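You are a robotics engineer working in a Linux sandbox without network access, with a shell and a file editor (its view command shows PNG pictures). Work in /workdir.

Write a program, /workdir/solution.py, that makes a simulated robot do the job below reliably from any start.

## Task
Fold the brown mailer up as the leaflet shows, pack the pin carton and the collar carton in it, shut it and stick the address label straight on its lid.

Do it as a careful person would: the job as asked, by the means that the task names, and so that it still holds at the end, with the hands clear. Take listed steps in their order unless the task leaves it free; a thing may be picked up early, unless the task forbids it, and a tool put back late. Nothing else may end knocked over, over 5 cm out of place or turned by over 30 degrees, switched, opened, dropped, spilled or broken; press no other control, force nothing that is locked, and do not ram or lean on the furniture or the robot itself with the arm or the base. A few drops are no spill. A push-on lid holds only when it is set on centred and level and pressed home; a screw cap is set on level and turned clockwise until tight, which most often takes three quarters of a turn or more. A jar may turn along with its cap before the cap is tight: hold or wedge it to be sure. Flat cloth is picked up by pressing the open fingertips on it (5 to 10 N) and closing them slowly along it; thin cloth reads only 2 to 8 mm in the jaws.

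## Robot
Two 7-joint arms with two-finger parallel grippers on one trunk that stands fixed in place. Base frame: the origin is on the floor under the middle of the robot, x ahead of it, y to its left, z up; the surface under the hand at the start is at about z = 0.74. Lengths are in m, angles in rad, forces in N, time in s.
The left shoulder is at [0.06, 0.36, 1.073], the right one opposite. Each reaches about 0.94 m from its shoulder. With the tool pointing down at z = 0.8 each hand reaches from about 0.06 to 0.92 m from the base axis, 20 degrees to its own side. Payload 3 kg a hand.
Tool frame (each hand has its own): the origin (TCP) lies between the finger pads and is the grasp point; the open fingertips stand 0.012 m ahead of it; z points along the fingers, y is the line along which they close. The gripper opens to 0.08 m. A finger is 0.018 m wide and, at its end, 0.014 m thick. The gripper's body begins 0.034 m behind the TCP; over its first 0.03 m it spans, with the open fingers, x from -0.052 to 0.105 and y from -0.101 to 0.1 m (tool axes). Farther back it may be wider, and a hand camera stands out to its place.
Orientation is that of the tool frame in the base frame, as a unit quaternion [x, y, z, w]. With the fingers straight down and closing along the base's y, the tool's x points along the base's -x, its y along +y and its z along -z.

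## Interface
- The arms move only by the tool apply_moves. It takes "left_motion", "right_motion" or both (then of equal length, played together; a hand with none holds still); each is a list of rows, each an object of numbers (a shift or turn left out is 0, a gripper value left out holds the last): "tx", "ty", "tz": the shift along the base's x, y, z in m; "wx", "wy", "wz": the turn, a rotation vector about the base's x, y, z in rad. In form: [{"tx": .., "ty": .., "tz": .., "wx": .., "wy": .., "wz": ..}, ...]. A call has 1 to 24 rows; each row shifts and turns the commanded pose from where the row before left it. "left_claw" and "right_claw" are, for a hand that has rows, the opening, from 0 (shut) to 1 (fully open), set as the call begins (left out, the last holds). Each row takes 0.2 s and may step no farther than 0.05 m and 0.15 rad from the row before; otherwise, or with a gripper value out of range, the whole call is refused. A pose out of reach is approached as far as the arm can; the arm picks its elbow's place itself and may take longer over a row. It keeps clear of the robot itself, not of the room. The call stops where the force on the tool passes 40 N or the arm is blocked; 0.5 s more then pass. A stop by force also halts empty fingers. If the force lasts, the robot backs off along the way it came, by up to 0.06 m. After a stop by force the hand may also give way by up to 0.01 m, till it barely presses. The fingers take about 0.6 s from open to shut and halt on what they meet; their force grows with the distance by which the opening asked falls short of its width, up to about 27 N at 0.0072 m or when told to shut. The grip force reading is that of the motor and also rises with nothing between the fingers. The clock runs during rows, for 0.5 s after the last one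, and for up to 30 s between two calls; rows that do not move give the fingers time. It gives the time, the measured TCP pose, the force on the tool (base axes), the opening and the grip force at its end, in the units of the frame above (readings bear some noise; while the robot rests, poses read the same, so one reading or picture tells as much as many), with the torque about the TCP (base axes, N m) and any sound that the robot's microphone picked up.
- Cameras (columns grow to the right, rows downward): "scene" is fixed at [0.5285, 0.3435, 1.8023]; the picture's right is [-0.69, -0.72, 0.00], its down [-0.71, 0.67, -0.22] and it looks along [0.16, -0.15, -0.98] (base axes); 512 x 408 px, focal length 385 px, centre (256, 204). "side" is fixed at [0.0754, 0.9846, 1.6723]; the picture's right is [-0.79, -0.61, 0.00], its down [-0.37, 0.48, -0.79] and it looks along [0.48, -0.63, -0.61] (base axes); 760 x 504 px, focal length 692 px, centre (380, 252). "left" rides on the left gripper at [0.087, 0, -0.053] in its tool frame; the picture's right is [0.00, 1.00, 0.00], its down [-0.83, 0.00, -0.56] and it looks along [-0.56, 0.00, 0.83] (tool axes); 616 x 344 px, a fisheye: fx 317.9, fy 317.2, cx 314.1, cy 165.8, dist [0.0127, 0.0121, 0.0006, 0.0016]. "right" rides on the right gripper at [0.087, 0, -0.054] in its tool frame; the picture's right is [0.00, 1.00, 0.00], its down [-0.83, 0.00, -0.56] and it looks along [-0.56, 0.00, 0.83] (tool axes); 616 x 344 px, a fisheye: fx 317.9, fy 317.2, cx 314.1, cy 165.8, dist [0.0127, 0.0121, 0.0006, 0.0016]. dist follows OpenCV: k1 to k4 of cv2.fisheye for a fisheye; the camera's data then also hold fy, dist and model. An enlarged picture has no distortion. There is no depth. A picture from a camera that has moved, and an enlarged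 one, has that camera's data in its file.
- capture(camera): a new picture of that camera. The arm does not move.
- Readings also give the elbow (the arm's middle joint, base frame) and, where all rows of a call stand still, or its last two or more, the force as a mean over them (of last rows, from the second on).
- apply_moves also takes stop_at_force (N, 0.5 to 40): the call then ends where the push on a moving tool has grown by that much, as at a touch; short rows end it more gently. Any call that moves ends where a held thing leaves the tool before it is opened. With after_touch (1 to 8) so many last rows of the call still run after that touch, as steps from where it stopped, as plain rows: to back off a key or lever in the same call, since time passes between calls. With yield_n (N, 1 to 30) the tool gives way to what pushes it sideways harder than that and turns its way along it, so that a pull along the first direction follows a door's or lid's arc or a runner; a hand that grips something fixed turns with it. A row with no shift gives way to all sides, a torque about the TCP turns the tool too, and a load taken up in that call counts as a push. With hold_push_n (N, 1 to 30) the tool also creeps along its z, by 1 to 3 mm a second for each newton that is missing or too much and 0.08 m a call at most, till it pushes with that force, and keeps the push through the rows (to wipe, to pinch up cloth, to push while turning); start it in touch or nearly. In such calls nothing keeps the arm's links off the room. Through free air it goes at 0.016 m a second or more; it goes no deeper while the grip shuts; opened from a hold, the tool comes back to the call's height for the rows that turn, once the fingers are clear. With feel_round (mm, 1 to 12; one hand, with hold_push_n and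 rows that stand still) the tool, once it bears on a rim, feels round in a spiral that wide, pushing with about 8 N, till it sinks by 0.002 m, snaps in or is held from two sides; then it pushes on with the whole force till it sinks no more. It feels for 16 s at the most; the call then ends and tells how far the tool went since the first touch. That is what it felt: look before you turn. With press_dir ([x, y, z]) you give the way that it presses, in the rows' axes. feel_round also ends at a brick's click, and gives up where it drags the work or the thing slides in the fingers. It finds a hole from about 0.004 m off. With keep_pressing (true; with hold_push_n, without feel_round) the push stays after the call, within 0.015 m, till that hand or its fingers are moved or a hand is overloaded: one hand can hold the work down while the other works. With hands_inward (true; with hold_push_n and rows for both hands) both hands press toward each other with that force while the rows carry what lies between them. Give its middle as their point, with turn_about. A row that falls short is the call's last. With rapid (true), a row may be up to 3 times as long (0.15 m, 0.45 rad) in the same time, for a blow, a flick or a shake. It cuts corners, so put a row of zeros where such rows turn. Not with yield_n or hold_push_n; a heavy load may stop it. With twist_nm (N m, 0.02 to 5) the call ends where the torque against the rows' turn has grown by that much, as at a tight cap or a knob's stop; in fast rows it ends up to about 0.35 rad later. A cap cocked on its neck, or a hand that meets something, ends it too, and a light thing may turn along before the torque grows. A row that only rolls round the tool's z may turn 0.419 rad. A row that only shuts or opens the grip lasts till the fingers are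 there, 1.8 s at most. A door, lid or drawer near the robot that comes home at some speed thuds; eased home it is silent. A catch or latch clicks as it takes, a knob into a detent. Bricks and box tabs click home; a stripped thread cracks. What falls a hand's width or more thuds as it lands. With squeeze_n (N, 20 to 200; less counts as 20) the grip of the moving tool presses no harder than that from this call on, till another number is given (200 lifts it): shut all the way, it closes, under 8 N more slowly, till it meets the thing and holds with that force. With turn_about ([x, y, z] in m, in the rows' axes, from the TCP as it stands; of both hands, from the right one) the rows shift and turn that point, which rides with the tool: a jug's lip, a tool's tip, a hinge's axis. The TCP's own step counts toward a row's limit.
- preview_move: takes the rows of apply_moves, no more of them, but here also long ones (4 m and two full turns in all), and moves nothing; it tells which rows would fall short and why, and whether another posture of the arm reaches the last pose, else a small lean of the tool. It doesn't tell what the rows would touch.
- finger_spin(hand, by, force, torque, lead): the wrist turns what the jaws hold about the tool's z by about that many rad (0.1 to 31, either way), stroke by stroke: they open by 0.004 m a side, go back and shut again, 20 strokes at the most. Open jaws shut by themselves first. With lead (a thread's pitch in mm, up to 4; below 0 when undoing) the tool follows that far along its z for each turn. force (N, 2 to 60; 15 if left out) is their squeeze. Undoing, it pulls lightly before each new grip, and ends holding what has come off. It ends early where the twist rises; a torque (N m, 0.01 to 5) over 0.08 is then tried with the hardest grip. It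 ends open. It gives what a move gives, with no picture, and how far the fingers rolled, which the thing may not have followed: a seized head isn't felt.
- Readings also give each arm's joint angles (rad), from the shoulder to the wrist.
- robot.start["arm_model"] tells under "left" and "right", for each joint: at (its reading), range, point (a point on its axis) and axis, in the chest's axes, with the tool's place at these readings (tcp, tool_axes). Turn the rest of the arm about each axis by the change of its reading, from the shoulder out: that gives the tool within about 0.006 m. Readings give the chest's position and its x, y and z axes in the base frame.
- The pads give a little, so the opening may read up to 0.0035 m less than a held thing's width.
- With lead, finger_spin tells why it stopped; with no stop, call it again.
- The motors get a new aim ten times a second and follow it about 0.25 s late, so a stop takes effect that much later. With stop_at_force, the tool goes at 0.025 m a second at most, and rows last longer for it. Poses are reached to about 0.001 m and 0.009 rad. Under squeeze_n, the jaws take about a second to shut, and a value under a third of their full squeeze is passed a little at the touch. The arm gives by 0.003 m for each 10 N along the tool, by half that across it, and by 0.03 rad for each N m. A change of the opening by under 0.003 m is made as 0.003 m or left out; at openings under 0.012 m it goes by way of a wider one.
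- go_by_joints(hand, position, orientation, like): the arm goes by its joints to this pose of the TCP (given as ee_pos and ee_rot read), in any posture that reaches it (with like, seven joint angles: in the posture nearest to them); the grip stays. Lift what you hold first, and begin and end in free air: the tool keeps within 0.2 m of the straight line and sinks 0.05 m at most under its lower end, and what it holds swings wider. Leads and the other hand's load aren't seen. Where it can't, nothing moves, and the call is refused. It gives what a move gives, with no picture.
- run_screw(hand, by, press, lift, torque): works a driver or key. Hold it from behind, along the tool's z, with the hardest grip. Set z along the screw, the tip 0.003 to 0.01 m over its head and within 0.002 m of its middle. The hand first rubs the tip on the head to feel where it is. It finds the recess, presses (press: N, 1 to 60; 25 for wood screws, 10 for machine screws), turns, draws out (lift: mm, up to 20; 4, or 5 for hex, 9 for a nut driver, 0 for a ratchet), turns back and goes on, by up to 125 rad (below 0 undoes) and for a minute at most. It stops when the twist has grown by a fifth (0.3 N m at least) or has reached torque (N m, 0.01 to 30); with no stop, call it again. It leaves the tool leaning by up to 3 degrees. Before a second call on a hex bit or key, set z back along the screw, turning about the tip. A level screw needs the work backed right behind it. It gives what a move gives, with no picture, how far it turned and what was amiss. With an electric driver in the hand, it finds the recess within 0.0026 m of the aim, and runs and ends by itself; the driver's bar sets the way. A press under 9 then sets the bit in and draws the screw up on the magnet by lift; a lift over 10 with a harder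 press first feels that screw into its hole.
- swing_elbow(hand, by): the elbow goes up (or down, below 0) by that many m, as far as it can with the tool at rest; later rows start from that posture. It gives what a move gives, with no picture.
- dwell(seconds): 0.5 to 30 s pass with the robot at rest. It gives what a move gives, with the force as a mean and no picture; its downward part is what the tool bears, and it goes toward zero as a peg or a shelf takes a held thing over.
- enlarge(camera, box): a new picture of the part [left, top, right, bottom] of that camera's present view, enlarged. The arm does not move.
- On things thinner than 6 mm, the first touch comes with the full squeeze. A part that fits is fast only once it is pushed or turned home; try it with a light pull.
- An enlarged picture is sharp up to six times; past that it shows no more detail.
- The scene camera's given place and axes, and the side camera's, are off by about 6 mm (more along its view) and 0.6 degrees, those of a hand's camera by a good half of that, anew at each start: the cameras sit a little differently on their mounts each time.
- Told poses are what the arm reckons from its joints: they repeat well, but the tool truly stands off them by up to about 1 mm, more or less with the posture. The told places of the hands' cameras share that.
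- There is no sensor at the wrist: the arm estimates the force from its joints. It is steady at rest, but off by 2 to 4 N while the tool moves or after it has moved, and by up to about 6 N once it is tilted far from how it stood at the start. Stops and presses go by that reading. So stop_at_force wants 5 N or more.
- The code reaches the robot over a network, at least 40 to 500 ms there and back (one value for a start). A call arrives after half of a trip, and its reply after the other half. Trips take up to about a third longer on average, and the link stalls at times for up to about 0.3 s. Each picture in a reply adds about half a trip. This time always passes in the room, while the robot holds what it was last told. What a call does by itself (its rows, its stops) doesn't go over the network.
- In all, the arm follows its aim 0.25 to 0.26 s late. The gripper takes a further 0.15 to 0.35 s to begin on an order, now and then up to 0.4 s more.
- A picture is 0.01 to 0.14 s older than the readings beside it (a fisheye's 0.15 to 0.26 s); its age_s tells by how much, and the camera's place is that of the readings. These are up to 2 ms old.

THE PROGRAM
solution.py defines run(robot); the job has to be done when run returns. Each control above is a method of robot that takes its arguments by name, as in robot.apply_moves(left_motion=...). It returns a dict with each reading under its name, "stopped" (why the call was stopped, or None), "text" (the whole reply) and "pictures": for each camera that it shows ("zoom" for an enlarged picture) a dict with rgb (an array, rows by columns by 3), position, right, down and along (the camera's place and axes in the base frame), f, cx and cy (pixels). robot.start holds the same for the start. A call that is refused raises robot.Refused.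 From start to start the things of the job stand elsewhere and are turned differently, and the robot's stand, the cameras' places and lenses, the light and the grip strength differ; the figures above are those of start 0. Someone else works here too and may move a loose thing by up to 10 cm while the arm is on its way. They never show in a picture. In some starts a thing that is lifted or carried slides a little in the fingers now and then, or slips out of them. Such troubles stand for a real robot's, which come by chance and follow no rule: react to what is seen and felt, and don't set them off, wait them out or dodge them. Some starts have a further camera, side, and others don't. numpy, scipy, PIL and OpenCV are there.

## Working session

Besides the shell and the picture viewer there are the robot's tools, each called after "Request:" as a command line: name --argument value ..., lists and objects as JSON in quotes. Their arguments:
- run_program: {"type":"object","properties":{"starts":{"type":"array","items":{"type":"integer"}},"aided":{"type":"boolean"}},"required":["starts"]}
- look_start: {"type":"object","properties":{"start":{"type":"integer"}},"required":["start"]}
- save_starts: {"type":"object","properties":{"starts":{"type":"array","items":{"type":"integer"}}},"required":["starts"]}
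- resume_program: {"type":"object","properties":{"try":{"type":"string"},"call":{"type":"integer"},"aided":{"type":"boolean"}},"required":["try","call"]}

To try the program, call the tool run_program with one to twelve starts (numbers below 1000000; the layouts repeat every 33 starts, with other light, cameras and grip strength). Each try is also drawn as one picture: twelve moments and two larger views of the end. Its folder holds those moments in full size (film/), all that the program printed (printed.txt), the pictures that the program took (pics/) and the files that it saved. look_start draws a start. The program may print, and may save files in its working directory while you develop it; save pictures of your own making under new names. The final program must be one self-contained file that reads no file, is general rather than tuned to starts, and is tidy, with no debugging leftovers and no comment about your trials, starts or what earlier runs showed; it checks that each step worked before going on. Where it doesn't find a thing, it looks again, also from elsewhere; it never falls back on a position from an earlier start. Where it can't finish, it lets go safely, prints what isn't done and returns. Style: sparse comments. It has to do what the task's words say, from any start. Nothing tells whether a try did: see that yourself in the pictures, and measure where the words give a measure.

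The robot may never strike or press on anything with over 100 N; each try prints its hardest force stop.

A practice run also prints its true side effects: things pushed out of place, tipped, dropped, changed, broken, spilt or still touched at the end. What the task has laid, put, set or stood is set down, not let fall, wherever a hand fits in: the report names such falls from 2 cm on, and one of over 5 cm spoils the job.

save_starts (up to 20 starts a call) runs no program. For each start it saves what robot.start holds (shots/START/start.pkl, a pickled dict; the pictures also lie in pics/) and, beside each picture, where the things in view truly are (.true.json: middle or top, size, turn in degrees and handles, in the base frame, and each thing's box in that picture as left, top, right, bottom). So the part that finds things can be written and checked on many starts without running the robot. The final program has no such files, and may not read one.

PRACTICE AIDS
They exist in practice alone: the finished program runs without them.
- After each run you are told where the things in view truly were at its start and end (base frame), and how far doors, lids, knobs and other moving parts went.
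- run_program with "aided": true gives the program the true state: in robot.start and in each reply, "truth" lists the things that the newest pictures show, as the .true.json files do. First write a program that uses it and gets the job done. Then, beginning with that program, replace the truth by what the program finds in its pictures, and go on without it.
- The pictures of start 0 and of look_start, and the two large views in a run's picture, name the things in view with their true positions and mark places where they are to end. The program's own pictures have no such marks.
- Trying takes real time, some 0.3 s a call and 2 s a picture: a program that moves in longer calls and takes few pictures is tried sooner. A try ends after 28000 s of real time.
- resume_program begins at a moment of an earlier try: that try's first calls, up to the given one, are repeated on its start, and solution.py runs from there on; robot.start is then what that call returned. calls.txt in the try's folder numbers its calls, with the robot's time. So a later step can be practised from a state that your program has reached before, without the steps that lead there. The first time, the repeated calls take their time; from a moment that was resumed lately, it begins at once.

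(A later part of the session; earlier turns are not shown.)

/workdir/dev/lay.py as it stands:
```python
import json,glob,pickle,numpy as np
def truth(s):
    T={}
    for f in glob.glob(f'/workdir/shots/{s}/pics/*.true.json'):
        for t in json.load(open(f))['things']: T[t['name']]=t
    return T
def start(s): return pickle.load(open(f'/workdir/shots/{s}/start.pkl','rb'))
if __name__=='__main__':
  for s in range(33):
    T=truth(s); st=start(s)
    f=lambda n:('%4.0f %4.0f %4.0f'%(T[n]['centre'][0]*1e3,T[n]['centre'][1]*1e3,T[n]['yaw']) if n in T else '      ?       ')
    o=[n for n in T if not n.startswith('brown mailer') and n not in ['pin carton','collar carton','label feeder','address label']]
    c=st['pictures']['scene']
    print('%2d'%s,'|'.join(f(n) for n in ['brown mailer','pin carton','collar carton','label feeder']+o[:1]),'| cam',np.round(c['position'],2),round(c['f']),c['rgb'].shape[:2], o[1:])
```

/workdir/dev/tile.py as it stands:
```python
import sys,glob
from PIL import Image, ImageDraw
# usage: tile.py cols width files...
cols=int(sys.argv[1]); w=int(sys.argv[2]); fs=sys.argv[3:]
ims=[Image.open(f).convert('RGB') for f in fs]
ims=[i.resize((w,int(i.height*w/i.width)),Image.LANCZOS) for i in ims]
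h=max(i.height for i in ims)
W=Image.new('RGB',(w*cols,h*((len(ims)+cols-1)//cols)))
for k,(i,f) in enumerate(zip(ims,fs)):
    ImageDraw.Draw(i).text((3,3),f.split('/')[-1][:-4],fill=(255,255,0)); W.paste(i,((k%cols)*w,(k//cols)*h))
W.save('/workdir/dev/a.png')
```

```bash
cd /workdir; cat src/c_sight.py; cat src/d_plan.py; cat src/dbg.py
```

```text
CAMERAS = ("scene",) + HANDS
MAP_STEP = 3
MAP_CORNER = np.array([230, -620])
MAP = MAP_CORNER + MAP_STEP * np.stack(np.mgrid[:310, :530], -1)


def cells(points):
    """The map's (rows, columns) under these points."""
    index = np.round((np.asarray(points)[..., :2] - MAP_CORNER) / MAP_STEP).astype(int)
    return tuple(np.moveaxis(np.clip(index, 0, np.array(MAP.shape[:2]) - 1), -1, 0))


def grown(mask, by):
    size = 2 * round(abs(by)) + 1
    change = cv2.dilate if by > 0 else cv2.erode
    return change(mask.astype(np.uint8), cv2.getStructuringElement(cv2.MORPH_ELLIPSE, (size, size))) > 0


def filled(loops, shape):
    mask = np.zeros(shape, np.uint8)
    for loop in loops:
        cv2.fillPoly(mask, [np.round(np.clip(loop, -9000, 9000) * 16).astype(np.int32)], 1, shift=4)
    return mask > 0


def on_map(pieces):
    hulls = [cv2.convexHull(piece[:, :2].astype(np.float32))[:, 0] for piece in pieces]
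    return filled([(hull - MAP_CORNER)[:, ::-1] / MAP_STEP for hull in hulls], MAP.shape[:2])


def sample(image, pixels, beyond=0):
    return cv2.remap(image.astype(np.float32), pixels.astype(np.float32), None, cv2.INTER_LINEAR,
                     borderMode=cv2.BORDER_CONSTANT, borderValue=beyond)


class View:
    """A picture, sorted by colour, and its camera. `mount` is that camera's error, as a shift and a turn."""

    def __init__(self, picture, mount):
        self.mount = mount
        self.position = 1000 * np.array(picture["position"])
        self.axes = np.array([picture[k] for k in ("right", "down", "along")])
        self.focal = np.array([picture["f"], picture.get("fy", picture["f"])])
        self.centre = np.array([picture["cx"], picture["cy"]]) - 0.5
        self.fisheye = picture["dist"] if picture.get("model") == "fisheye" else None
        self.shape = picture["rgb"].shape[:2]
        r, g, b = cv2.split(cv2.GaussianBlur(picture["rgb"].astype(np.float32), (0, 0), 0.8))
        red, yellow = (r - g) / (r + g + b + 30), (g - b) / (r + g + b + 30)
        table = (red < -0.1) & (yellow > 0.02)
        table = table if table.any() else ~table
        yellow -= 0.8 * np.clip(np.median(yellow[table]) - 0.07, -0.03, 0.03)
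        self.green = (red < -0.06) & (yellow > 0.01)
        self.brown = (red > 0.012) & (yellow > 0.056)
        self.blue = (red < -0.04) & (yellow < -0.02)
        self.dark = ~self.green & (g < 1.1 * np.median(g[table]))
        bright = (b > min(1.6 * np.median(b[table]), 190)) & ~self.green
        loops = cv2.findContours(bright.astype(np.uint8), cv2.RETR_EXTERNAL, cv2.CHAIN_APPROX_SIMPLE)[0]
        self.white = filled([loop[:, 0] for loop in loops], self.shape)
        ground = self.green | self.brown
        # For each kind of thing: a value that rises across its edge, its own pixels and those around it.
        self.kinds = {"card": (2 * g - r - b, self.brown, self.green),
                      "carton": (abs(r - g) + g - b, ~ground, ground),
                      "label": (-b, self.white, ~self.white)}

    def rays(self, points):
        turn = cv2.Rodrigues(np.radians(self.mount[3:]))[0]
        return ((points - self.position) @ self.axes.T - self.mount[:3]) @ turn

    def project(self, points):
        rays = self.rays(points)
        if self.fisheye is None:
            return rays[..., :2] / np.maximum(rays[..., 2:], 1) * self.focal + self.centre
        off = np.linalg.norm(rays[..., :2], axis=-1, keepdims=True) + 1e-9
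        angle = np.minimum(np.arctan2(off, rays[..., 2:]), 1.5)
        angle = angle * np.polyval([*self.fisheye[::-1], 1], angle ** 2)
        return rays[..., :2] / off * angle * self.focal + self.centre

    def mapped(self, image, z=TABLE_Z, beyond=0):
        return sample(image, self.project(np.dstack([MAP, np.full(MAP.shape[:2], z)])), beyond)

    def cast(self, pieces, z):
        """The pieces as this camera sees them against a level plane."""
        return [self.position + (p - self.position) * (z - self.position[2]) / (p[:, 2:] - self.position[2])
                for p in pieces]

    def outline(self, pieces, step=5):
        """Points along each convex piece's outline, as weights of the corners, and the mask of the whole."""
        corners, first, loops = np.vstack(pieces), 0, []
        unit = np.eye(len(corners))
        for piece in pieces:
            rays = self.rays(piece)
            if rays[:, 2].min() > 10:
                hull = first + cv2.convexHull((rays[:, :2] / rays[:, 2:]).astype(np.float32), returnPoints=False)[:, 0]
                loops.append([(unit[i] + (unit[j] - unit[i]) * t, unit[j] - unit[i])
                              for i, j in zip(hull, np.roll(hull, -1))
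                              for t in np.linspace(0, 1, 1 + int(np.linalg.norm(corners[j] - corners[i]) / step + 0.9))[:-1]])
            first += len(piece)
        mask = filled([self.project(np.array([w for w, _ in loop]) @ corners) for loop in loops if loop], self.shape)
        pairs = [(w, way) for loop in loops for w, way in loop if w.max() < 1]
        return np.array(pairs).reshape(-1, 2, len(corners)), mask

    def edges(self, pieces, kind, reach):
        """Where the thing's edges are seen within reach of its outline: weights, pixels and normals (mm a pixel)."""
        pairs, mask = self.outline(pieces)
        if not len(pairs):
            return pairs[:, 0], np.zeros((0, 2)), np.zeros((0, 2))
        points, ways = np.moveaxis(pairs @ np.vstack(pieces), 1, 0)
        pixels = self.project(points)
        normals = (self.project(points + 0.01 * ways) - pixels)[:, ::-1] * [1, -1]
        normals /= np.linalg.norm(normals, axis=1, keepdims=True) + 1e-12
        scale = np.linalg.norm(points - self.position, axis=1, keepdims=True) / self.focal[0]
        offsets = np.linspace(-1, 1, 49) * np.maximum(reach / scale, 2)

        def along(image, further):
            return sample(image, pixels[:, None] + (offsets + further)[..., None] * normals[:, None])

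        rising, own, around = self.kinds[kind]
        gap = np.maximum(2.5, 3 / scale)
        strength = (along(rising, 1) - along(rising, -1)) * (along(own, -gap) > 0.5) * (along(around, gap) > 0.5)
        best = strength.argmax(1)
        keep = (strength.max(1) > 6) & (best % 48 > 0) & (along(mask, 1.5 + gap / 2)[:, 24:].max(1) < 0.5)
        found = pixels + offsets[np.arange(len(best)), best][:, None] * normals
        return pairs[keep, 0], found[keep], (normals * scale)[keep]

    def misfit(self, pieces):
        """The area, in mm2, of card that lies outside the mailer's model and of table that shows inside it."""
        mask = self.outline(pieces)[1]
        scale = np.linalg.norm(pieces[0].mean(0) - self.position) / self.focal[0]
        parts = cv2.connectedComponents(self.brown.astype(np.uint8))[1]
        card = np.isin(parts, parts[mask & self.brown])
        wrong = (card & ~grown(mask, 1 + 4 / scale)) | (self.green & grown(mask, -1 - 4 / scale))
        return grown(grown(wrong, -2 / scale), 2 / scale).sum() * scale ** 2


def fit(views, kind, shape, guess, spread, reaches=(14, 8, 4, 3)):
    """Lays the outline of shape(values) on the edges seen. Gives the values and the length that agrees."""
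    values = np.array(guess, float)
    for reach in reaches:
        edges = [view.edges(shape(values), kind, reach) for view in views]

        def errors(trial):
            corners = np.vstack(shape(trial))
            return np.concatenate([((view.project(weights @ corners) - found) * normals).sum(1)
                                   for view, (weights, found, normals) in zip(views, edges)]
                                  + [(trial - guess) / spread])

        values = least_squares(errors, values, bounds=(guess - 3.5 * spread, guess + 3.5 * spread), loss="cauchy",
                               f_scale=reach / 4, x_scale=spread, max_nfev=12).x
    return values, 5 * (np.abs(errors(values)[:-len(values)]) < 1.5).sum()


def search(view, z, yaws, stencil, place, radius, own, around, allowed=1):
    """The best (score, x, y, yaw) within radius of a place; stencil(frame) gives the thing's mask and its rim's."""
    best = (0, *place, 0)
    allowed = allowed * (np.linalg.norm(MAP - place, axis=2) < radius)
    layers = view.mapped(own, z), view.mapped(around, z)
    for yaw in yaws:
        masks = stencil(Frame(*place, TABLE_Z, yaw))
        left, top, width, height = cv2.boundingRect((masks[0] | masks[1]).astype(np.uint8))
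        row, column = np.clip(np.subtract(cells(place), (top, left)), 0, (height - 1, width - 1)).tolist()
        score = allowed
        for layer, mask in zip(layers, masks):
            kernel = mask[top:top + height, left:left + width].astype(np.float32)
            score = score * cv2.filter2D(layer, -1, kernel / max(kernel.sum(), 1), anchor=(column, row),
                                         borderType=cv2.BORDER_CONSTANT)
        cell = np.unravel_index(score.argmax(), score.shape)
        best = max(best, (score[cell], *(place + MAP[cell] - MAP[top + row, left + column]), yaw))
    return best


def frame_at(values, z=TABLE_Z):
    return Frame(values[0], values[1], z, values[2])


def spot_mailer(view, folds, near=None):
    """(score, x, y, yaw), roughly."""
    def stencil(frame):
        inside = on_map(view.cast(mailer_pieces(frame, folds), TABLE_Z))
        return inside, grown(inside, 8) & ~inside

    if near is None:
        return search(view, TABLE_Z, range(-180, 180, 4), stencil, np.array([650, 50]), 500, view.brown, ~view.brown)
    yaws = near.yaw + np.arange(-36, 37, 4)
    return search(view, TABLE_Z, yaws, stencil, near.origin[:2], 160, view.brown, ~view.brown)


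def measure_mailer(views, folds, near):
    """The mailer as it is seen, with about these folds, and the area that it leaves unexplained."""
    def mailer(values):
        return Mailer(*values[:3], dict(zip(folds, values[3:])))

    _, *place = max(spot_mailer(view, folds, near) for view in views)
    spread = np.array([50, 50, 20] + [1 if name[0] in ("outer", "top") else 3 for name in folds])
    values, length = fit(views, "card", lambda v: mailer(v).pieces, place + list(folds.values()), spread,
                         (24, 14, 8, 4, 3))
    box = mailer(values)
    return box, np.mean([view.misfit(box.pieces) for view in views]) if length > 300 else math.inf


def spot_carton(view, name, near=None, radius=160):
    """The carton's frame, or None."""
    def stencil(frame):
        inside = on_map(view.cast(carton_pieces(name, frame), z))
        return inside, grown(inside, 6) & ~grown(inside, 3)

    z = TABLE_Z + 10
    ground = view.green | view.brown
    blue = cv2.blur(view.mapped(view.blue, z), (21, 21)) > 0.03
    place, radius = (np.array([650, 400]), 600) if near is None else (near.origin[:2], radius)
    score, *values = search(view, z, range(0, 180, 10), stencil, place, radius, ~ground, ground,
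                            blue == (name == "collar carton"))
    if score > 0.75:
        values, length = fit([view], "carton", lambda v: carton_pieces(name, frame_at(v)), values,
                             np.array([20, 20, 20]), (10, 6, 3))
        if length > 110:
            return frame_at(values)
    return None


def carton_in_hand(view, name, pose):
    """How far the carton has slid towards the camera and downwards, and its tilt; None if it isn't seen."""
    length, width, height = CARTONS[name]

    def shape(values):
        corners = block(length, width, 22 - height, 22) + [values[0] - 12, 0, values[1]]
        return [pose[0] + (pose[1] * rot("y", values[2])).apply(corners)]

    fits = [fit([view], "carton", shape, guess, np.array([10, 4, 15]), (10, 6, 3, 2))
            for guess in ((0, 0, 0), (-12, 0, 0), (12, 0, 0))]
    values, agreed = max(fits, key=lambda f: f[1])
    note(f"in hand {values} {agreed}")
    return values if agreed > 40 else None


def carton_inside(view, name, box, x):
    length, width, height = CARTONS[name]
    top = view.outline([box.point(block(width - 16, length - 30, height + 2, height + 3) + [x, 0, 0])])[1]
    note(f"inside {(~view.green & ~view.brown)[top].mean():.2f}")
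    return (~view.green & ~view.brown)[top].mean() > 0.6


def spot_label(view, near=None):
    """The frame of the label on its feeder, with y from the free end to the feeder, or None."""
    def stencil(frame):
        label, feeder = (on_map([piece]) for piece in feeder_pieces(frame))
        return label, feeder & ~grown(label, 1)

    z = TABLE_Z + FEEDER[2]
    place, radius = (np.array([650, -200]), 420) if near is None else (near.origin[:2], 160)
    score, *values = search(view, z, range(-180, 180, 8), stencil, place, radius, view.white, view.dark)
    if score > 0.65:
        values, length = fit([view], "label", lambda v: [frame_at(v, z).point(block(*LABEL, 0, 0))], values,
                             np.array([20, 20, 20]), (8, 5, 3))
        if length > 110:
            return frame_at(values, z)
    return None


def label_in_hand(views, pinch, depth, pitch):
    """The label's (x, y, yaw, slope) in a pinch at this frame, this far from its middle; None if it isn't seen."""
    def shape(values):
        corners = block(*LABEL, 0, 0) + [values[0], values[1] + depth, 0]
        return [pinch.point((rot("x", -values[3]) * rot("z", values[2])).apply(corners))]

    values, agreed = fit(views, "label", shape, (0, 0, 0, pitch + 4), np.array([5, 3, 8, 4]), (14, 8, 5, 3))
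    note(f"label in hand {values} {agreed}")
    return values if agreed > 120 else None


def label_on_lid(views, box):
    """The label's (x, y, yaw) on the shut mailer, or None."""
    def shape(values):
        return [box.point(frame_at(values, HEIGHT).point(block(*LABEL, 0, 0)))]

    values, agreed = fit(views, "label", shape, (LABEL_X, 0, 0), np.array([20, 20, 20]), (20, 10, 5, 3))
    return values if agreed > 200 else None


class Eyes:
    def __init__(self, robot):
        self.robot = robot
        self.mounts = np.zeros((len(CAMERAS), 6))
        self.scene = self.view("scene")

    def view(self, camera):
        return View(self.robot.capture(camera=camera)["pictures"][camera], self.mounts[CAMERAS.index(camera)])

    def close_up(self, point, radius):
        """The scene camera's picture, enlarged about this point."""
        height, width = self.scene.shape
        half = radius * self.scene.focal[0] / np.linalg.norm(point - self.scene.position)
        middle = np.clip(self.scene.project(point), 20, (width - 20, height - 20))
        box = np.clip(np.r_[middle - half, middle + half], 0, (width, height) * 2)
        picture = self.robot.enlarge(camera="scene", box=box.astype(int).tolist())["pictures"]["zoom"]
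        return View(picture, self.scene.mount)

    def calibrate(self, views, blank):
        """Takes the cameras' errors from their views of the flat blank, and gives its frame."""
        def shape(values):
            self.mounts[:] = values[3:].reshape(-1, 6)
            return mailer_pieces(frame_at(values), {})

        guess = np.r_[blank.origin[:2], blank.yaw, np.zeros(self.mounts.size)]
        spread = np.r_[50, 50, 20, [6, 6, 10, 0.6, 0.6, 0.6], [3, 3, 3, 0.35, 0.35, 0.35] * 2]
        values, length = fit(views, "card", shape, guess, spread, (24, 14, 8, 4, 3))
        return frame_at(values) if length > 1500 else None


def rectangle(x0, x1, y0, y1):
    return np.array([(x0, y0, 0), (x1, y0, 0), (x1, y1, 0), (x0, y1, 0)], float)


def rim(pieces, step=15):
    """Points along the outlines of these pieces, seen from above."""
    points = []
    for piece in pieces:
        hull = cv2.convexHull(piece[:, :2].astype(np.float32))[:, 0]
        for a, b in zip(hull, np.roll(hull, -1, 0)):
            points += list(np.linspace(a, b, 2 + int(np.linalg.norm(b - a) / step))[:-1])
    return np.array(points) @ [1, 1j]


def placed(points, places):
    """Points (as complex numbers) of a frame at each of these (x, y, yaw)."""
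    places = np.asarray(places, float)
    return (places[..., :2] @ [1, 1j])[..., None] + np.exp(1j * np.radians(places[..., 2:])) * points


def place_of(frame):
    return np.r_[frame.origin[:2], frame.yaw]


FLAT_BLANK = mailer_pieces(WORLD, {})
HAND_RIM = rim([rectangle(-36, 36, -104, 104), rectangle(-58, 108, -30, 30)])

# What the mailer and the hands take up while the long walls are raised, and after that.
FIRST_ROOM = rim(FLAT_BLANK + [rectangle(-105, 105, -255, 0)])
SECOND_ROOM = rim([rectangle(-285, 285, -165, 140), rectangle(-316, 316, -80, 65), rectangle(-360, 360, -78, -42)])


class Table:
    """The table's front edge, and how far each spot is from the things that have to stay where they are."""

    def __init__(self, views, loose, fixed):
        green = np.max([view.mapped(view.green) for view in views], 0) > 0.5
        parts, sizes = cv2.connectedComponentsWithStats(grown(green, -2).astype(np.uint8))[1:3]
        top = grown(parts == 1 + sizes[1:, cv2.CC_STAT_AREA].argmax(), 2)
        self.edge = np.percentile(MAP[top.argmax(0), 0, 0][top.any(0)], 25)
        taken = ~top & ~grown(on_map(loose), 5) & (MAP[..., 0] > self.edge + 20)
        taken = (grown(grown(taken, -4), 4) | on_map(fixed)).astype(np.uint8)
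        self.room = MAP_STEP * (cv2.distanceTransform(1 - taken, cv2.DIST_L2, 5)
                                - cv2.distanceTransform(taken, cv2.DIST_L2, 5))

    def clearance(self, points, places):
        spots = placed(points, places)
        return self.room[cells(np.stack([spots.real, spots.imag], -1))].min(-1)

    def work_place(self, room, yaw, xs, y):
        """The frame, as near as may be to the first of xs and to y, at which this much room is free."""
        places = np.array([(x, side, yaw) for x in xs for side in np.arange(-60, 330, 10)])
        cost = (np.hypot(places[:, 0] - xs[0], places[:, 1] - y)
                + np.maximum(20 - self.clearance(room, places), 0) ** 2)
        return frame_at(places[cost.argmin()])

    def free_spot(self, beyond, others):
        """A place for a carton, to the left of this y and clear of the other cartons."""
        places = np.array([(x, y, 180) for x in self.edge + np.arange(75, 320, 15) for y in beyond + np.arange(0, 150, 25)])
        near = np.min([np.linalg.norm(places[:, :2] - other.origin[:2], axis=1) for other in others], 0)
        cost = (np.hypot(places[:, 0] - 480, 2 * (places[:, 1] - beyond)) + np.maximum(130 - near, 0) ** 2
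                + np.maximum(20 - self.clearance(rim([rectangle(-50, 50, -60, 60)]), places), 0) ** 2)
        return frame_at(places[cost.argmin()])

    def route(self, pieces, pivot, start, goal):
        """Places along a way from start to goal: over to a roomy spot, round about the pivot, and on."""
        def line(a, b):
            length = np.linalg.norm((np.subtract(b, a)) * [1, 1, 3])
            return np.linspace(a, b, 2 + int(length / 12))[1:]

        points, first, last = rim(pieces) - 1j * pivot, start.point([0, pivot, 0])[:2], goal.point([0, pivot, 0])[:2]
        spots = [first, last] + [(x, y) for x in self.edge + np.arange(130, 300, 20) for y in range(-100, 400, 25)]
        turn = wrap(goal.yaw - start.yaw)
        ways = [np.vstack([[(*first, start.yaw)], line((*first, start.yaw), (*spot, start.yaw)),
                           line((*spot, start.yaw), (*spot, yaw)), line((*spot, yaw), (*last, yaw))])
                for spot in spots if spot[0] > self.edge + 75
                for yaw in {start.yaw + turn, start.yaw + turn - 360 * np.sign(turn) * (abs(turn) > 120)}]
        way = min(ways, key=lambda w: len(w) + (np.maximum(20 - self.clearance(points, w), 0) ** 2).sum() / 40)
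        origins = placed(np.array([-1j * pivot]), way)[:, 0]
        return np.c_[origins.real, origins.imag, way[:, 2]]


# ---- dev only
from PIL import Image
import pickle, time, traceback
TRUTH = {}
VERB = 1
SPY = []
np.set_printoptions(precision=1, suppress=True, linewidth=200)
class Spy:
    def __init__(s, robot):
        s._r = robot; s.start = robot.start; s.Refused = robot.Refused; s.n = 0; s.t = 0; s.pics = []; s._take(robot.start)
    def _take(s, r):
        s.t = r.get('time', s.t)
        for t in r.get('truth', []): TRUTH[t['name'].replace('brown mailer ', '')] = dict(t, n=s.n)
    def __getattr__(s, k):
        f = getattr(s._r, k)
        def g(**kw):
            try: r = f(**kw)
            except s.Refused as e:
                s.n += 1; note(f'  REFUSED {k} {kw.get("hand")} {np.round(kw.get("position", 0), 2).tolist()} {str(e)[:120]}'); raise
            s.n += 1; s._take(r)
            if k in ('capture', 'enlarge'): s.pics.append((s.n, kw['camera'], next(iter(r['pictures'].values()))))
            who = [x.name for x in traceback.extract_stack()[-6:-1] if x.name not in ('move', 'go', 'g', 'step', '<lambda>')][-1:]
            if r.get('stopped') and ('stop_at_force' not in kw or '40 N' in r['stopped']): note(f'  STOPPED {who} ' + r['stopped'][:110])
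            if k in ('apply_moves', 'go_by_joints'):
                for l in r['text'].split('\n'):
                    if l.strip() and not l.startswith(('time', 'left_', 'right_', 'chest', 'left joints', 'right joints', 'stopped', 'stops so far')): note(f'  > {who} ' + l[:170], 1 if k == 'apply_moves' else 3)
            return r
        return g
def dbg_wrap(robot):
    SPY.append(Spy(robot)); return SPY[0]
def note(text, level=1):
    if level <= VERB: print(f'[{SPY[0].n}]', text)
def tframe(name):
    t = TRUTH[name]; return Frame(t['centre'][0] * 1000, t['centre'][1] * 1000, 740, t['yaw'])
def terr(name, F, sym=360):
    if name not in TRUTH: return place_of(F).round(0)
    T = tframe(name); return np.r_[(F.origin - T.origin)[:2], wrap((F.yaw - T.yaw) * 360 / sym) * sym / 360]
def tfolds():
    ab = lambda n: ''.join(w[0] for w in n.split()) if n != 'lid' else 'lid'
    return ' '.join(f"{ab(n)}={t['now']:.0f}" for n, t in sorted(TRUTH.items()) if 'now' in t and abs(t['now']) > 2.5)
LOOKS = []
def dbg_look(job, results):
    b = min(results, key=lambda r: r[1] + 60 * (r is not results[0]))
    LOOKS.append(dict(n=SPY[0].n, pics=SPY[0].pics[-3:], near=place_of(job.box), states=[r[2] for r in results], truth={k: dict(v) for k, v in TRUTH.items()}, mounts=job.eyes.mounts.copy(), result=(place_of(b[0]), b[0].pieces, b[2])))
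    note(f"  look t={SPY[0].t:.0f} at {place_of(b[0]).round(0)} err {terr('brown mailer', b[0])} misfit {[round(min(r[1], 99999)) for r in results]} {tfolds()}")
def dbg_survey(job):
    note(f"survey t={SPY[0].t:.0f} blank {place_of(job.box).round(0)} err {terr('brown mailer', job.box)} cartons {[terr(n, f, 180) for n, f in job.cartons.items()]} edge {job.table.edge} places {[place_of(p)[:2] for p in job.places]} room {job.table.clearance(FIRST_ROOM, place_of(job.places[0])):.0f} {job.table.clearance(SECOND_ROOM, place_of(job.places[1])):.0f}".replace('array', ''))
    cv2.imwrite('room.png', np.clip(128 + job.table.room, 0, 255).astype(np.uint8)[::-1, ::-1])
    pickle.dump(dict(table=job.table.__dict__, box=place_of(job.box), places=[place_of(p) for p in job.places], mounts=job.eyes.mounts, cartons={n: place_of(f) for n, f in job.cartons.items()}), open('survey.pkl', 'wb'))
def dbg_end(job):
    if 'address label' in TRUTH and job.box is not None:
        job.eyes.view('scene'); M = tframe('brown mailer')
        for n in ('address label',) + tuple(CARTONS):
            if n in TRUTH: t = TRUTH[n]; note(f"end {n} {M.local(np.array(t['centre']) * 1000).round(0)} yaw {wrap(t['yaw'] - M.yaw)} tilt {t['tilt']}")
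        note(tfolds())
    note(f'end t={SPY[0].t:.0f}')
    pickle.dump(LOOKS, open('looks.pkl', 'wb'))
    print('.\n' * 2 + ' ' * 3000)
def rep(A, M, tag=''):
    R = M.rot.inv(); f = lambda v: '[' + ' '.join(f'{x:.0f}' for x in v) + ']'
    hs = [f"{h[0].upper()} e{f(R.apply(A.pose(h)[0] - A.aim[h][0]))} F{f(R.apply(A.force(h)))} w{A.width(h):.0f}" for h in HANDS]
    m = TRUTH['brown mailer']; c = M.local(np.array(m['centre']) * 1000)
    note(f"{tag} {' '.join(hs)} M {f(c)} {wrap(m['yaw'] - M.yaw):.0f} t{m['tilt']} {tfolds()}")
def snap(A, cam, name):
    p = A.robot.capture(camera=cam)['pictures'][cam]; Image.fromarray(p['rgb']).save(name + '.png'); return p
CAMS = {}
def zoom(A, cam, pt, half, name):
    if cam not in CAMS: CAMS[cam] = A.robot.capture(camera=cam)['pictures'][cam]
    p = CAMS[cam]; d = np.asarray(pt) / 1000 - p['position']; z = d @ p['along']
    u = p['cx'] + p['f'] * (d @ p['right']) / z; v = p['cy'] + p['f'] * (d @ p['down']) / z; h = half / 1000 * p['f'] / z
    H, W = p['rgb'].shape[:2]
    r = A.robot.enlarge(camera=cam, box=[int(max(0, u - h)), int(max(0, v - h * H / W)), int(min(W, u + h)), int(min(H, v + h * H / W))])
    Image.fromarray(r['pictures']['zoom']['rgb']).save(name + '.png')
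def done(): print('.\n' * 2 + ' ' * 3000)
def joints(A, tag=''):
    print(tag, *[h[0].upper() + ' ' + ' '.join(f'{v:.2f}' for v in A.last[h + '_joint angles']) for h in HANDS])
FORCES = []
def dbg_force(A, hand, tag=None):
    FORCES.append(' '.join(str(A.force(h).round().astype(int)) for h in (hand, OTHER[hand])))
    if tag: note(f'  {tag} ' + ' | '.join(FORCES)); FORCES.clear()
```

```bash
cd /workdir; cat dev/inh.py; cat dev/s4.py; cat dev/s6.py; cat dev/ed.py; cat dev/lg.sh; python3 dev/tile.py 2 616 $(python3 dev/inh.py 060_start5:451) 
```

```text
import sys,glob,json,re
def pic_of(run,n):
    """picture file taken by the n-th call"""
    calls=[l.split() for l in open(f'/workdir/runs/{run}/calls.txt') if l[0].isdigit()]
    k=sum(c[-1] in('capture','enlarge') for c in calls if int(c[0])<=n)
    fs=sorted(f for f in glob.glob(f'/workdir/runs/{run}/pics/*.png') if not f.split('/')[-1].startswith('000'))
    return fs[k-1]
if __name__=='__main__':
    for a in sys.argv[1:]:
        r,n=a.split(':'); print(pic_of(r,int(n)),end=' ')
import sys,glob; sys.path.insert(0,'/workdir/dev')
from s3 import *
runs={}
for d in sorted(glob.glob('/workdir/runs/05[0-9]_start*/survey.pkl')+glob.glob('/workdir/runs/0[6-9][0-9]_start*/survey.pkl')):
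    t=d.split('/')[-2]; runs[int(t.split('start')[1])%33]=t
rng=np.random.default_rng(0); N=int(sys.argv[1])
for s,t in sorted(runs.items()):
    S,T,A=setup(t); L=lay.truth(s).get('address label')
    if L:
        tk=on_map(feeder_pieces(Frame(L['centre'][0]*1e3,L['centre'][1]*1e3,815,L['yaw']))).astype(np.uint8)
        T.room=np.minimum(T.room,MAP_STEP*(cv2.distanceTransform(1-tk,cv2.DIST_L2,5)-cv2.distanceTransform(tk,cv2.DIST_L2,5)))
    goal=frame_at(S['places'][0]); out=[]
    for k in range(N):
        p=np.array(S['box'],float)
        while k:
            p=np.array(S['box'],float)+np.r_[rng.uniform(-70,70,2),rng.uniform(-180,180)]
            if T.clearance(rim(FLAT_BLANK),p)>0 and frame_at(p).point([0,42,0])[0]>T.edge+80: break
        p0=p.copy()
        for i in range(9):
            if np.linalg.norm(p[:2]-goal.origin[:2])<15 and abs(wrap(p[2]-goal.yaw))<6: out.append(str(i)); break
            try: p=next_slide(A,T,frame_at(p),goal,[])[1][-1]
            except Failed: out.append(f'F{p0.round()}->{p.round()}'); break
        else: out.append(f'X{p0.round()}->{p.round()}')
    print(s,T.edge,S['places'][0],' '.join(out),flush=True)
import sys; sys.path.insert(0,'/workdir/dev')
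from s3 import *
S,T,A=setup('060_start18')
def links(c,j):
    tcp,tool,P,_=c.forward(j)
    pts=np.vstack([P[0],P[3],P[5],P[6],tcp-0.1*tool[:,2]])
    return np.vstack([np.linspace(a,b,8) for a,b in zip(pts,pts[1:])])
def test(bx,by,s):
    box=Frame(bx,by,740,-90); hand=SIDE_HAND[s]; holder=OTHER[hand]
    way=[wall_pinch(box,-s,z,35,a) for z,a in((130,35),(84,35),(82,0),(48,0))]
    way=[A.entry(holder,way[0])]+way; ch=A.chains[holder]; c=A.chains[hand]
    m,j=ch.postures(way)[0]; jh=ch.follow(j,way)[-1]; LH=links(ch,jh)
    out=f'{bx} {by} s{s} holder elbow {(LH[8]*1000).round()} wrist {(LH[16]*1000).round()}'
    for end in(1,-1):
        def behind(a):
            lean = np.interp(a, [25, 60, 90], [28, 22, 16]) if end > 0 else 0
            off = 1.5 + 7 * abs(sin(a)) + 9 * abs(cos(a))
            tip = [s * (EAR_X + 37 * cos(a) + off * sin(a)), end * (HALF_Y + 1 - 37 * sin(a) + off * cos(a)), 28 + 4 * end]
            return box.pose(tip, hand_rot(-90, lean), (0, s * 47, 12))
        def beside(a, out, y, z):
            p, q = behind(a)
            return p + box.rot.apply([s * out, y, z]), q
        first, peak = (25, 155) if end > 0 else (-35, 147)
        P=[beside(first, 30, -20, 100)] + [behind(a) for a in (first, 60, 100, peak)]; P=[A.entry(hand,P[0])]+P
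        res=[]
        for m,j in c.postures(P)[:7]:
            je=c.follow(j,P)[-1]; L=links(c,je); D=np.linalg.norm(L[:,None]-LH,axis=2); i,k=np.unravel_index(D.argmin(),D.shape)
            res.append(f'{m:.2f}/{L[8,1]*1000:.0f}/{D.min()*1000:.0f}@{i},{k}')
        out+=f'\n     end{end} '+' '.join(res)
    print(out)
for b in((557,59),(559,43),(545,72),(557,0),(525,177),(585,210)):
    for s in(-1,1): test(*b,s)
def sub(p, pairs):
    s=open(p).read()
    for a,b in pairs:
        assert s.count(a)==1,(p,a,s.count(a))
        s=s.replace(a,b)
    open(p,'w').write(s)
def between(p, a, b, new):
    s=open(p).read(); i=s.index(a); j=s.index(b,i) if b else len(s)
    open(p,'w').write(s[:i]+new+s[j:])
grep -v 'heard\|look t\|edge \|\] \(raise\|turn\|roll\|fold\|shut\) [a-z ]*$\|inside\|survey\|^\[[0-9]*\] bw=\|^\.$\|^ *$\|slide {\|in hand\|glance\|again\|end \(pin\|collar\|t=\)' runs/$1/printed.txt | cut -c1-${2:-170}
```

View /workdir/dev/a.png

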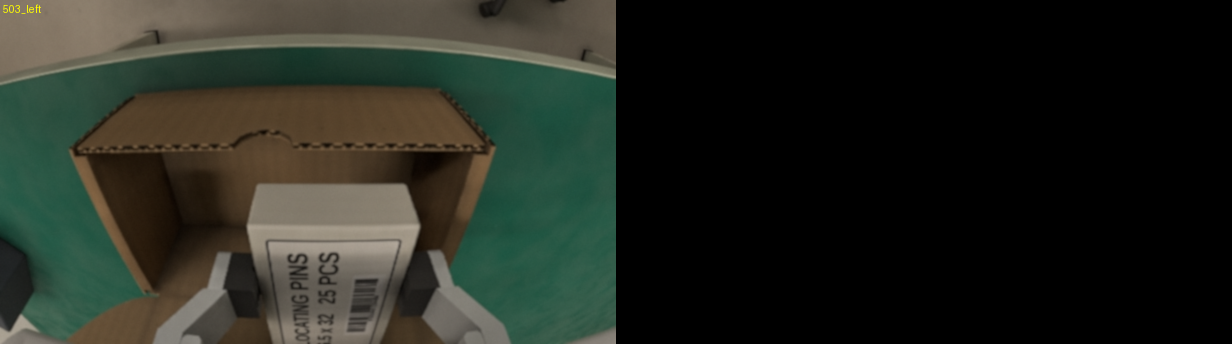

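```bash
cd /workdir; python3 dev/s6.py; cat dev/s3.py
```

```text
557 59 s-1 holder elbow [ 332. -377. 1253.] wrist [ 419. -136.  956.]
     end1 0.23/85/198@18,23 0.23/243/225@31,23 0.20/262/225@31,23 0.20/227/225@31,23 0.16/214/224@22,23 0.16/288/225@31,23 0.13/205/221@21,23
     end-1 0.32/288/226@31,23 0.31/260/226@31,23 0.29/316/226@31,23 0.27/232/226@31,23 0.25/347/226@31,23 0.24/537/226@31,23 0.24/201/225@22,23
557 59 s1 holder elbow [ 243.  271. 1329.] wrist [ 447.  182. 1006.]
     end1 0.37/-182/225@31,23 0.35/-204/225@31,23 0.35/-253/225@31,23 0.34/-229/225@31,23 0.33/-163/225@31,23 0.30/-145/225@31,23 0.29/-100/220@19,21
     end-1 0.49/-230/226@31,23 0.45/-204/226@31,23 0.45/-255/226@31,23 0.42/-179/226@31,23 0.42/-282/226@31,23 0.39/-154/226@31,23 0.39/-309/226@31,23
559 43 s-1 holder elbow [ 327. -381. 1260.] wrist [ 419. -141.  963.]
     end1 0.24/239/225@31,23 0.24/92/201@18,23 0.23/222/225@31,23 0.21/261/225@31,23 0.19/208/224@22,23 0.16/289/225@31,23 0.16/231/225@31,23
     end-1 0.34/285/226@31,23 0.34/258/226@31,23 0.30/314/226@31,23 0.30/230/226@31,23 0.27/344/226@31,23 0.27/200/226@22,23 0.26/514/226@31,23
559 43 s1 holder elbow [ 247.  271. 1326.] wrist [ 447.  167. 1005.]
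     end1 0.35/-189/225@31,23 0.33/-211/225@31,23 0.32/-236/225@31,23 0.31/-170/225@31,23 0.31/-261/225@31,23 0.28/-154/225@31,23 0.25/-83/211@15,19
     end-1 0.47/-236/226@31,23 0.43/-211/226@31,23 0.43/-263/226@31,23 0.40/-185/226@31,23 0.40/-290/226@31,23 0.37/-159/226@31,23 0.36/-318/226@31,23
545 72 s-1 holder elbow [ 332. -367. 1253.] wrist [ 408. -125.  954.]
     end1 0.23/111/196@17,23 0.23/63/195@17,23 0.19/252/225@31,23 0.17/239/225@31,23 0.15/270/225@31,23 0.14/229/224@22,23 0.13/237/225@31,23
     end-1 0.28/291/226@31,23 0.26/263/226@31,23 0.24/319/226@31,23 0.22/234/226@22,23 0.21/350/226@31,23 0.19/41/209@19,23 0.19/561/226@31,23
545 72 s1 holder elbow [ 294.  471. 1272.] wrist [405. 249. 968.]
     end1 0.37/-182/225@31,23 0.35/-204/225@31,23 0.34/-163/225@31,23 0.34/-228/225@31,23 0.31/-146/225@31,23 0.29/-132/225@31,23 0.28/-106/223@21,23
     end-1 0.48/-224/226@31,23 0.44/-199/226@31,23 0.44/-249/226@31,23 0.41/-175/226@31,23 0.41/-275/226@31,23 0.38/-150/226@31,23 0.37/-302/226@31,23
557 0 s-1 holder elbow [ 309. -383. 1283.] wrist [ 421. -154.  984.]
     end1 0.28/212/225@31,23 0.27/233/225@31,23 0.26/195/225@31,23 0.24/258/225@31,23 0.22/181/225@31,23 0.22/194/225@31,23 0.20/174/224@22,23
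     end-1 0.40/252/226@31,23 0.37/279/226@31,23 0.36/225/226@31,23 0.33/307/226@31,23 0.33/198/226@31,23 0.30/54/217@20,23 0.30/338/226@31,23
557 0 s1 holder elbow [ 309.  383. 1283.] wrist [421. 154. 984.]
     end1 0.28/-210/225@31,23 0.27/-231/225@31,23 0.25/-193/225@31,23 0.24/-256/225@31,23 0.22/-180/225@22,23 0.20/-175/224@22,23 0.17/-284/225@31,23
     end-1 0.40/-255/226@31,23 0.36/-228/226@31,23 0.36/-282/226@31,23 0.33/-201/226@31,23 0.33/-310/226@31,23 0.30/-51/217@20,23 0.30/-84/219@20,23
525 177 s-1 holder elbow [ 332. -287. 1238.] wrist [396. -36. 943.]
     end1 0.21/84/177@15,23 0.20/619/225@31,23 0.20/564/225@31,23 0.19/147/175@15,23 0.09/300/222@21,23 0.08/303/223@22,23 0.08/296/217@20,23
     end-1 0.18/331/227@31,23 0.14/303/225@22,23 0.14/359/227@31,23 0.11/274/222@21,23 0.10/389/227@31,23 0.09/409/227@31,23 0.09/42/196@17,23
525 177 s1 holder elbow [ 240.  519. 1295.] wrist [389. 333. 982.]
     end1 0.45/-131/225@31,23 0.44/-153/225@31,23 0.42/-174/225@31,23 0.41/-111/225@31,23 0.39/-192/225@31,23 0.37/-91/225@31,23 0.33/-70/225@31,23
     end-1 0.50/-179/226@31,23 0.47/-158/226@31,23 0.47/-201/226@31,23 0.44/-138/226@31,23 0.43/-223/226@31,23 0.41/-119/226@31,23 0.41/-244/226@31,23
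585 210 s-1 holder elbow [ 339. -263. 1213.] wrist [454.   0. 945.]
     end1 0.23/260/190@17,23 0.23/256/189@17,23 0.22/317/219@20,23 0.22/242/186@17,23 0.22/198/179@15,23 0.22/333/224@22,23 0.19/269/193@17,23
     end-1 0.36/335/226@22,23 0.35/365/227@31,23 0.33/306/223@21,23 0.31/395/227@31,23 0.29/275/219@20,23 0.28/427/227@31,23 0.28/98/196@17,23
585 210 s1 holder elbow [ 258.  464. 1311.] wrist [460. 346. 996.]
     end1 0.46/-124/225@31,23 0.46/-146/225@31,23 0.44/-168/225@31,23 0.42/-102/225@31,23 0.40/-188/225@31,23 0.38/-81/225@31,23 0.37/-208/225@31,23
     end-1 0.50/-166/226@31,23 0.47/-145/226@31,23 0.47/-187/226@31,23 0.44/-126/226@31,23 0.44/-208/226@31,23 0.41/-109/226@31,23 0.41/-227/226@31,23
import sys,pickle; sys.path.insert(0,'/workdir'); sys.path.insert(0,'/workdir/dev')
from solution import *
import lay
class R: pass
def setup(t):
    S=pickle.load(open(f'/workdir/runs/{t}/survey.pkl','rb')); T=Table.__new__(Table); T.__dict__=S['table']
    r=R(); r.start=lay.start(int(t.split('start')[1])%33); return S,T,Arms(r)
if __name__=='__main__':
  S,T,A=setup('055_start3'); goal=frame_at(S['places'][0]); print(S['places'],T.edge)
  for p in ([609,137,-115],[645,89,-31],[651,86,-22]):
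    way=T.route(FLAT_BLANK,42,frame_at(p),goal); print(way.round())
    for pair in NOOK_PAIRS:
        for nooks in (dict(zip(HANDS, pair)), dict(zip(HANDS, pair[::-1]))):
            camera=180
            tips = {hand: np.array([in_nook(nooks[hand], place, camera, 4)[:2] for place in way]) for hand in HANDS}
            print(nooks, 'dy', (tips["left"] - tips["right"])[[0,-1], 1], [(h,np.linalg.norm(xy - 1000 * A.chains[h].points[0][:2], axis=1)[[0,-1]], T.clearance(HAND_RIM, np.c_[xy, np.full(len(xy), camera)])[[0,-1]], xy[[0,-1],0]) for h,xy in tips.items()])
    print(best_cage(A,T,way))
```

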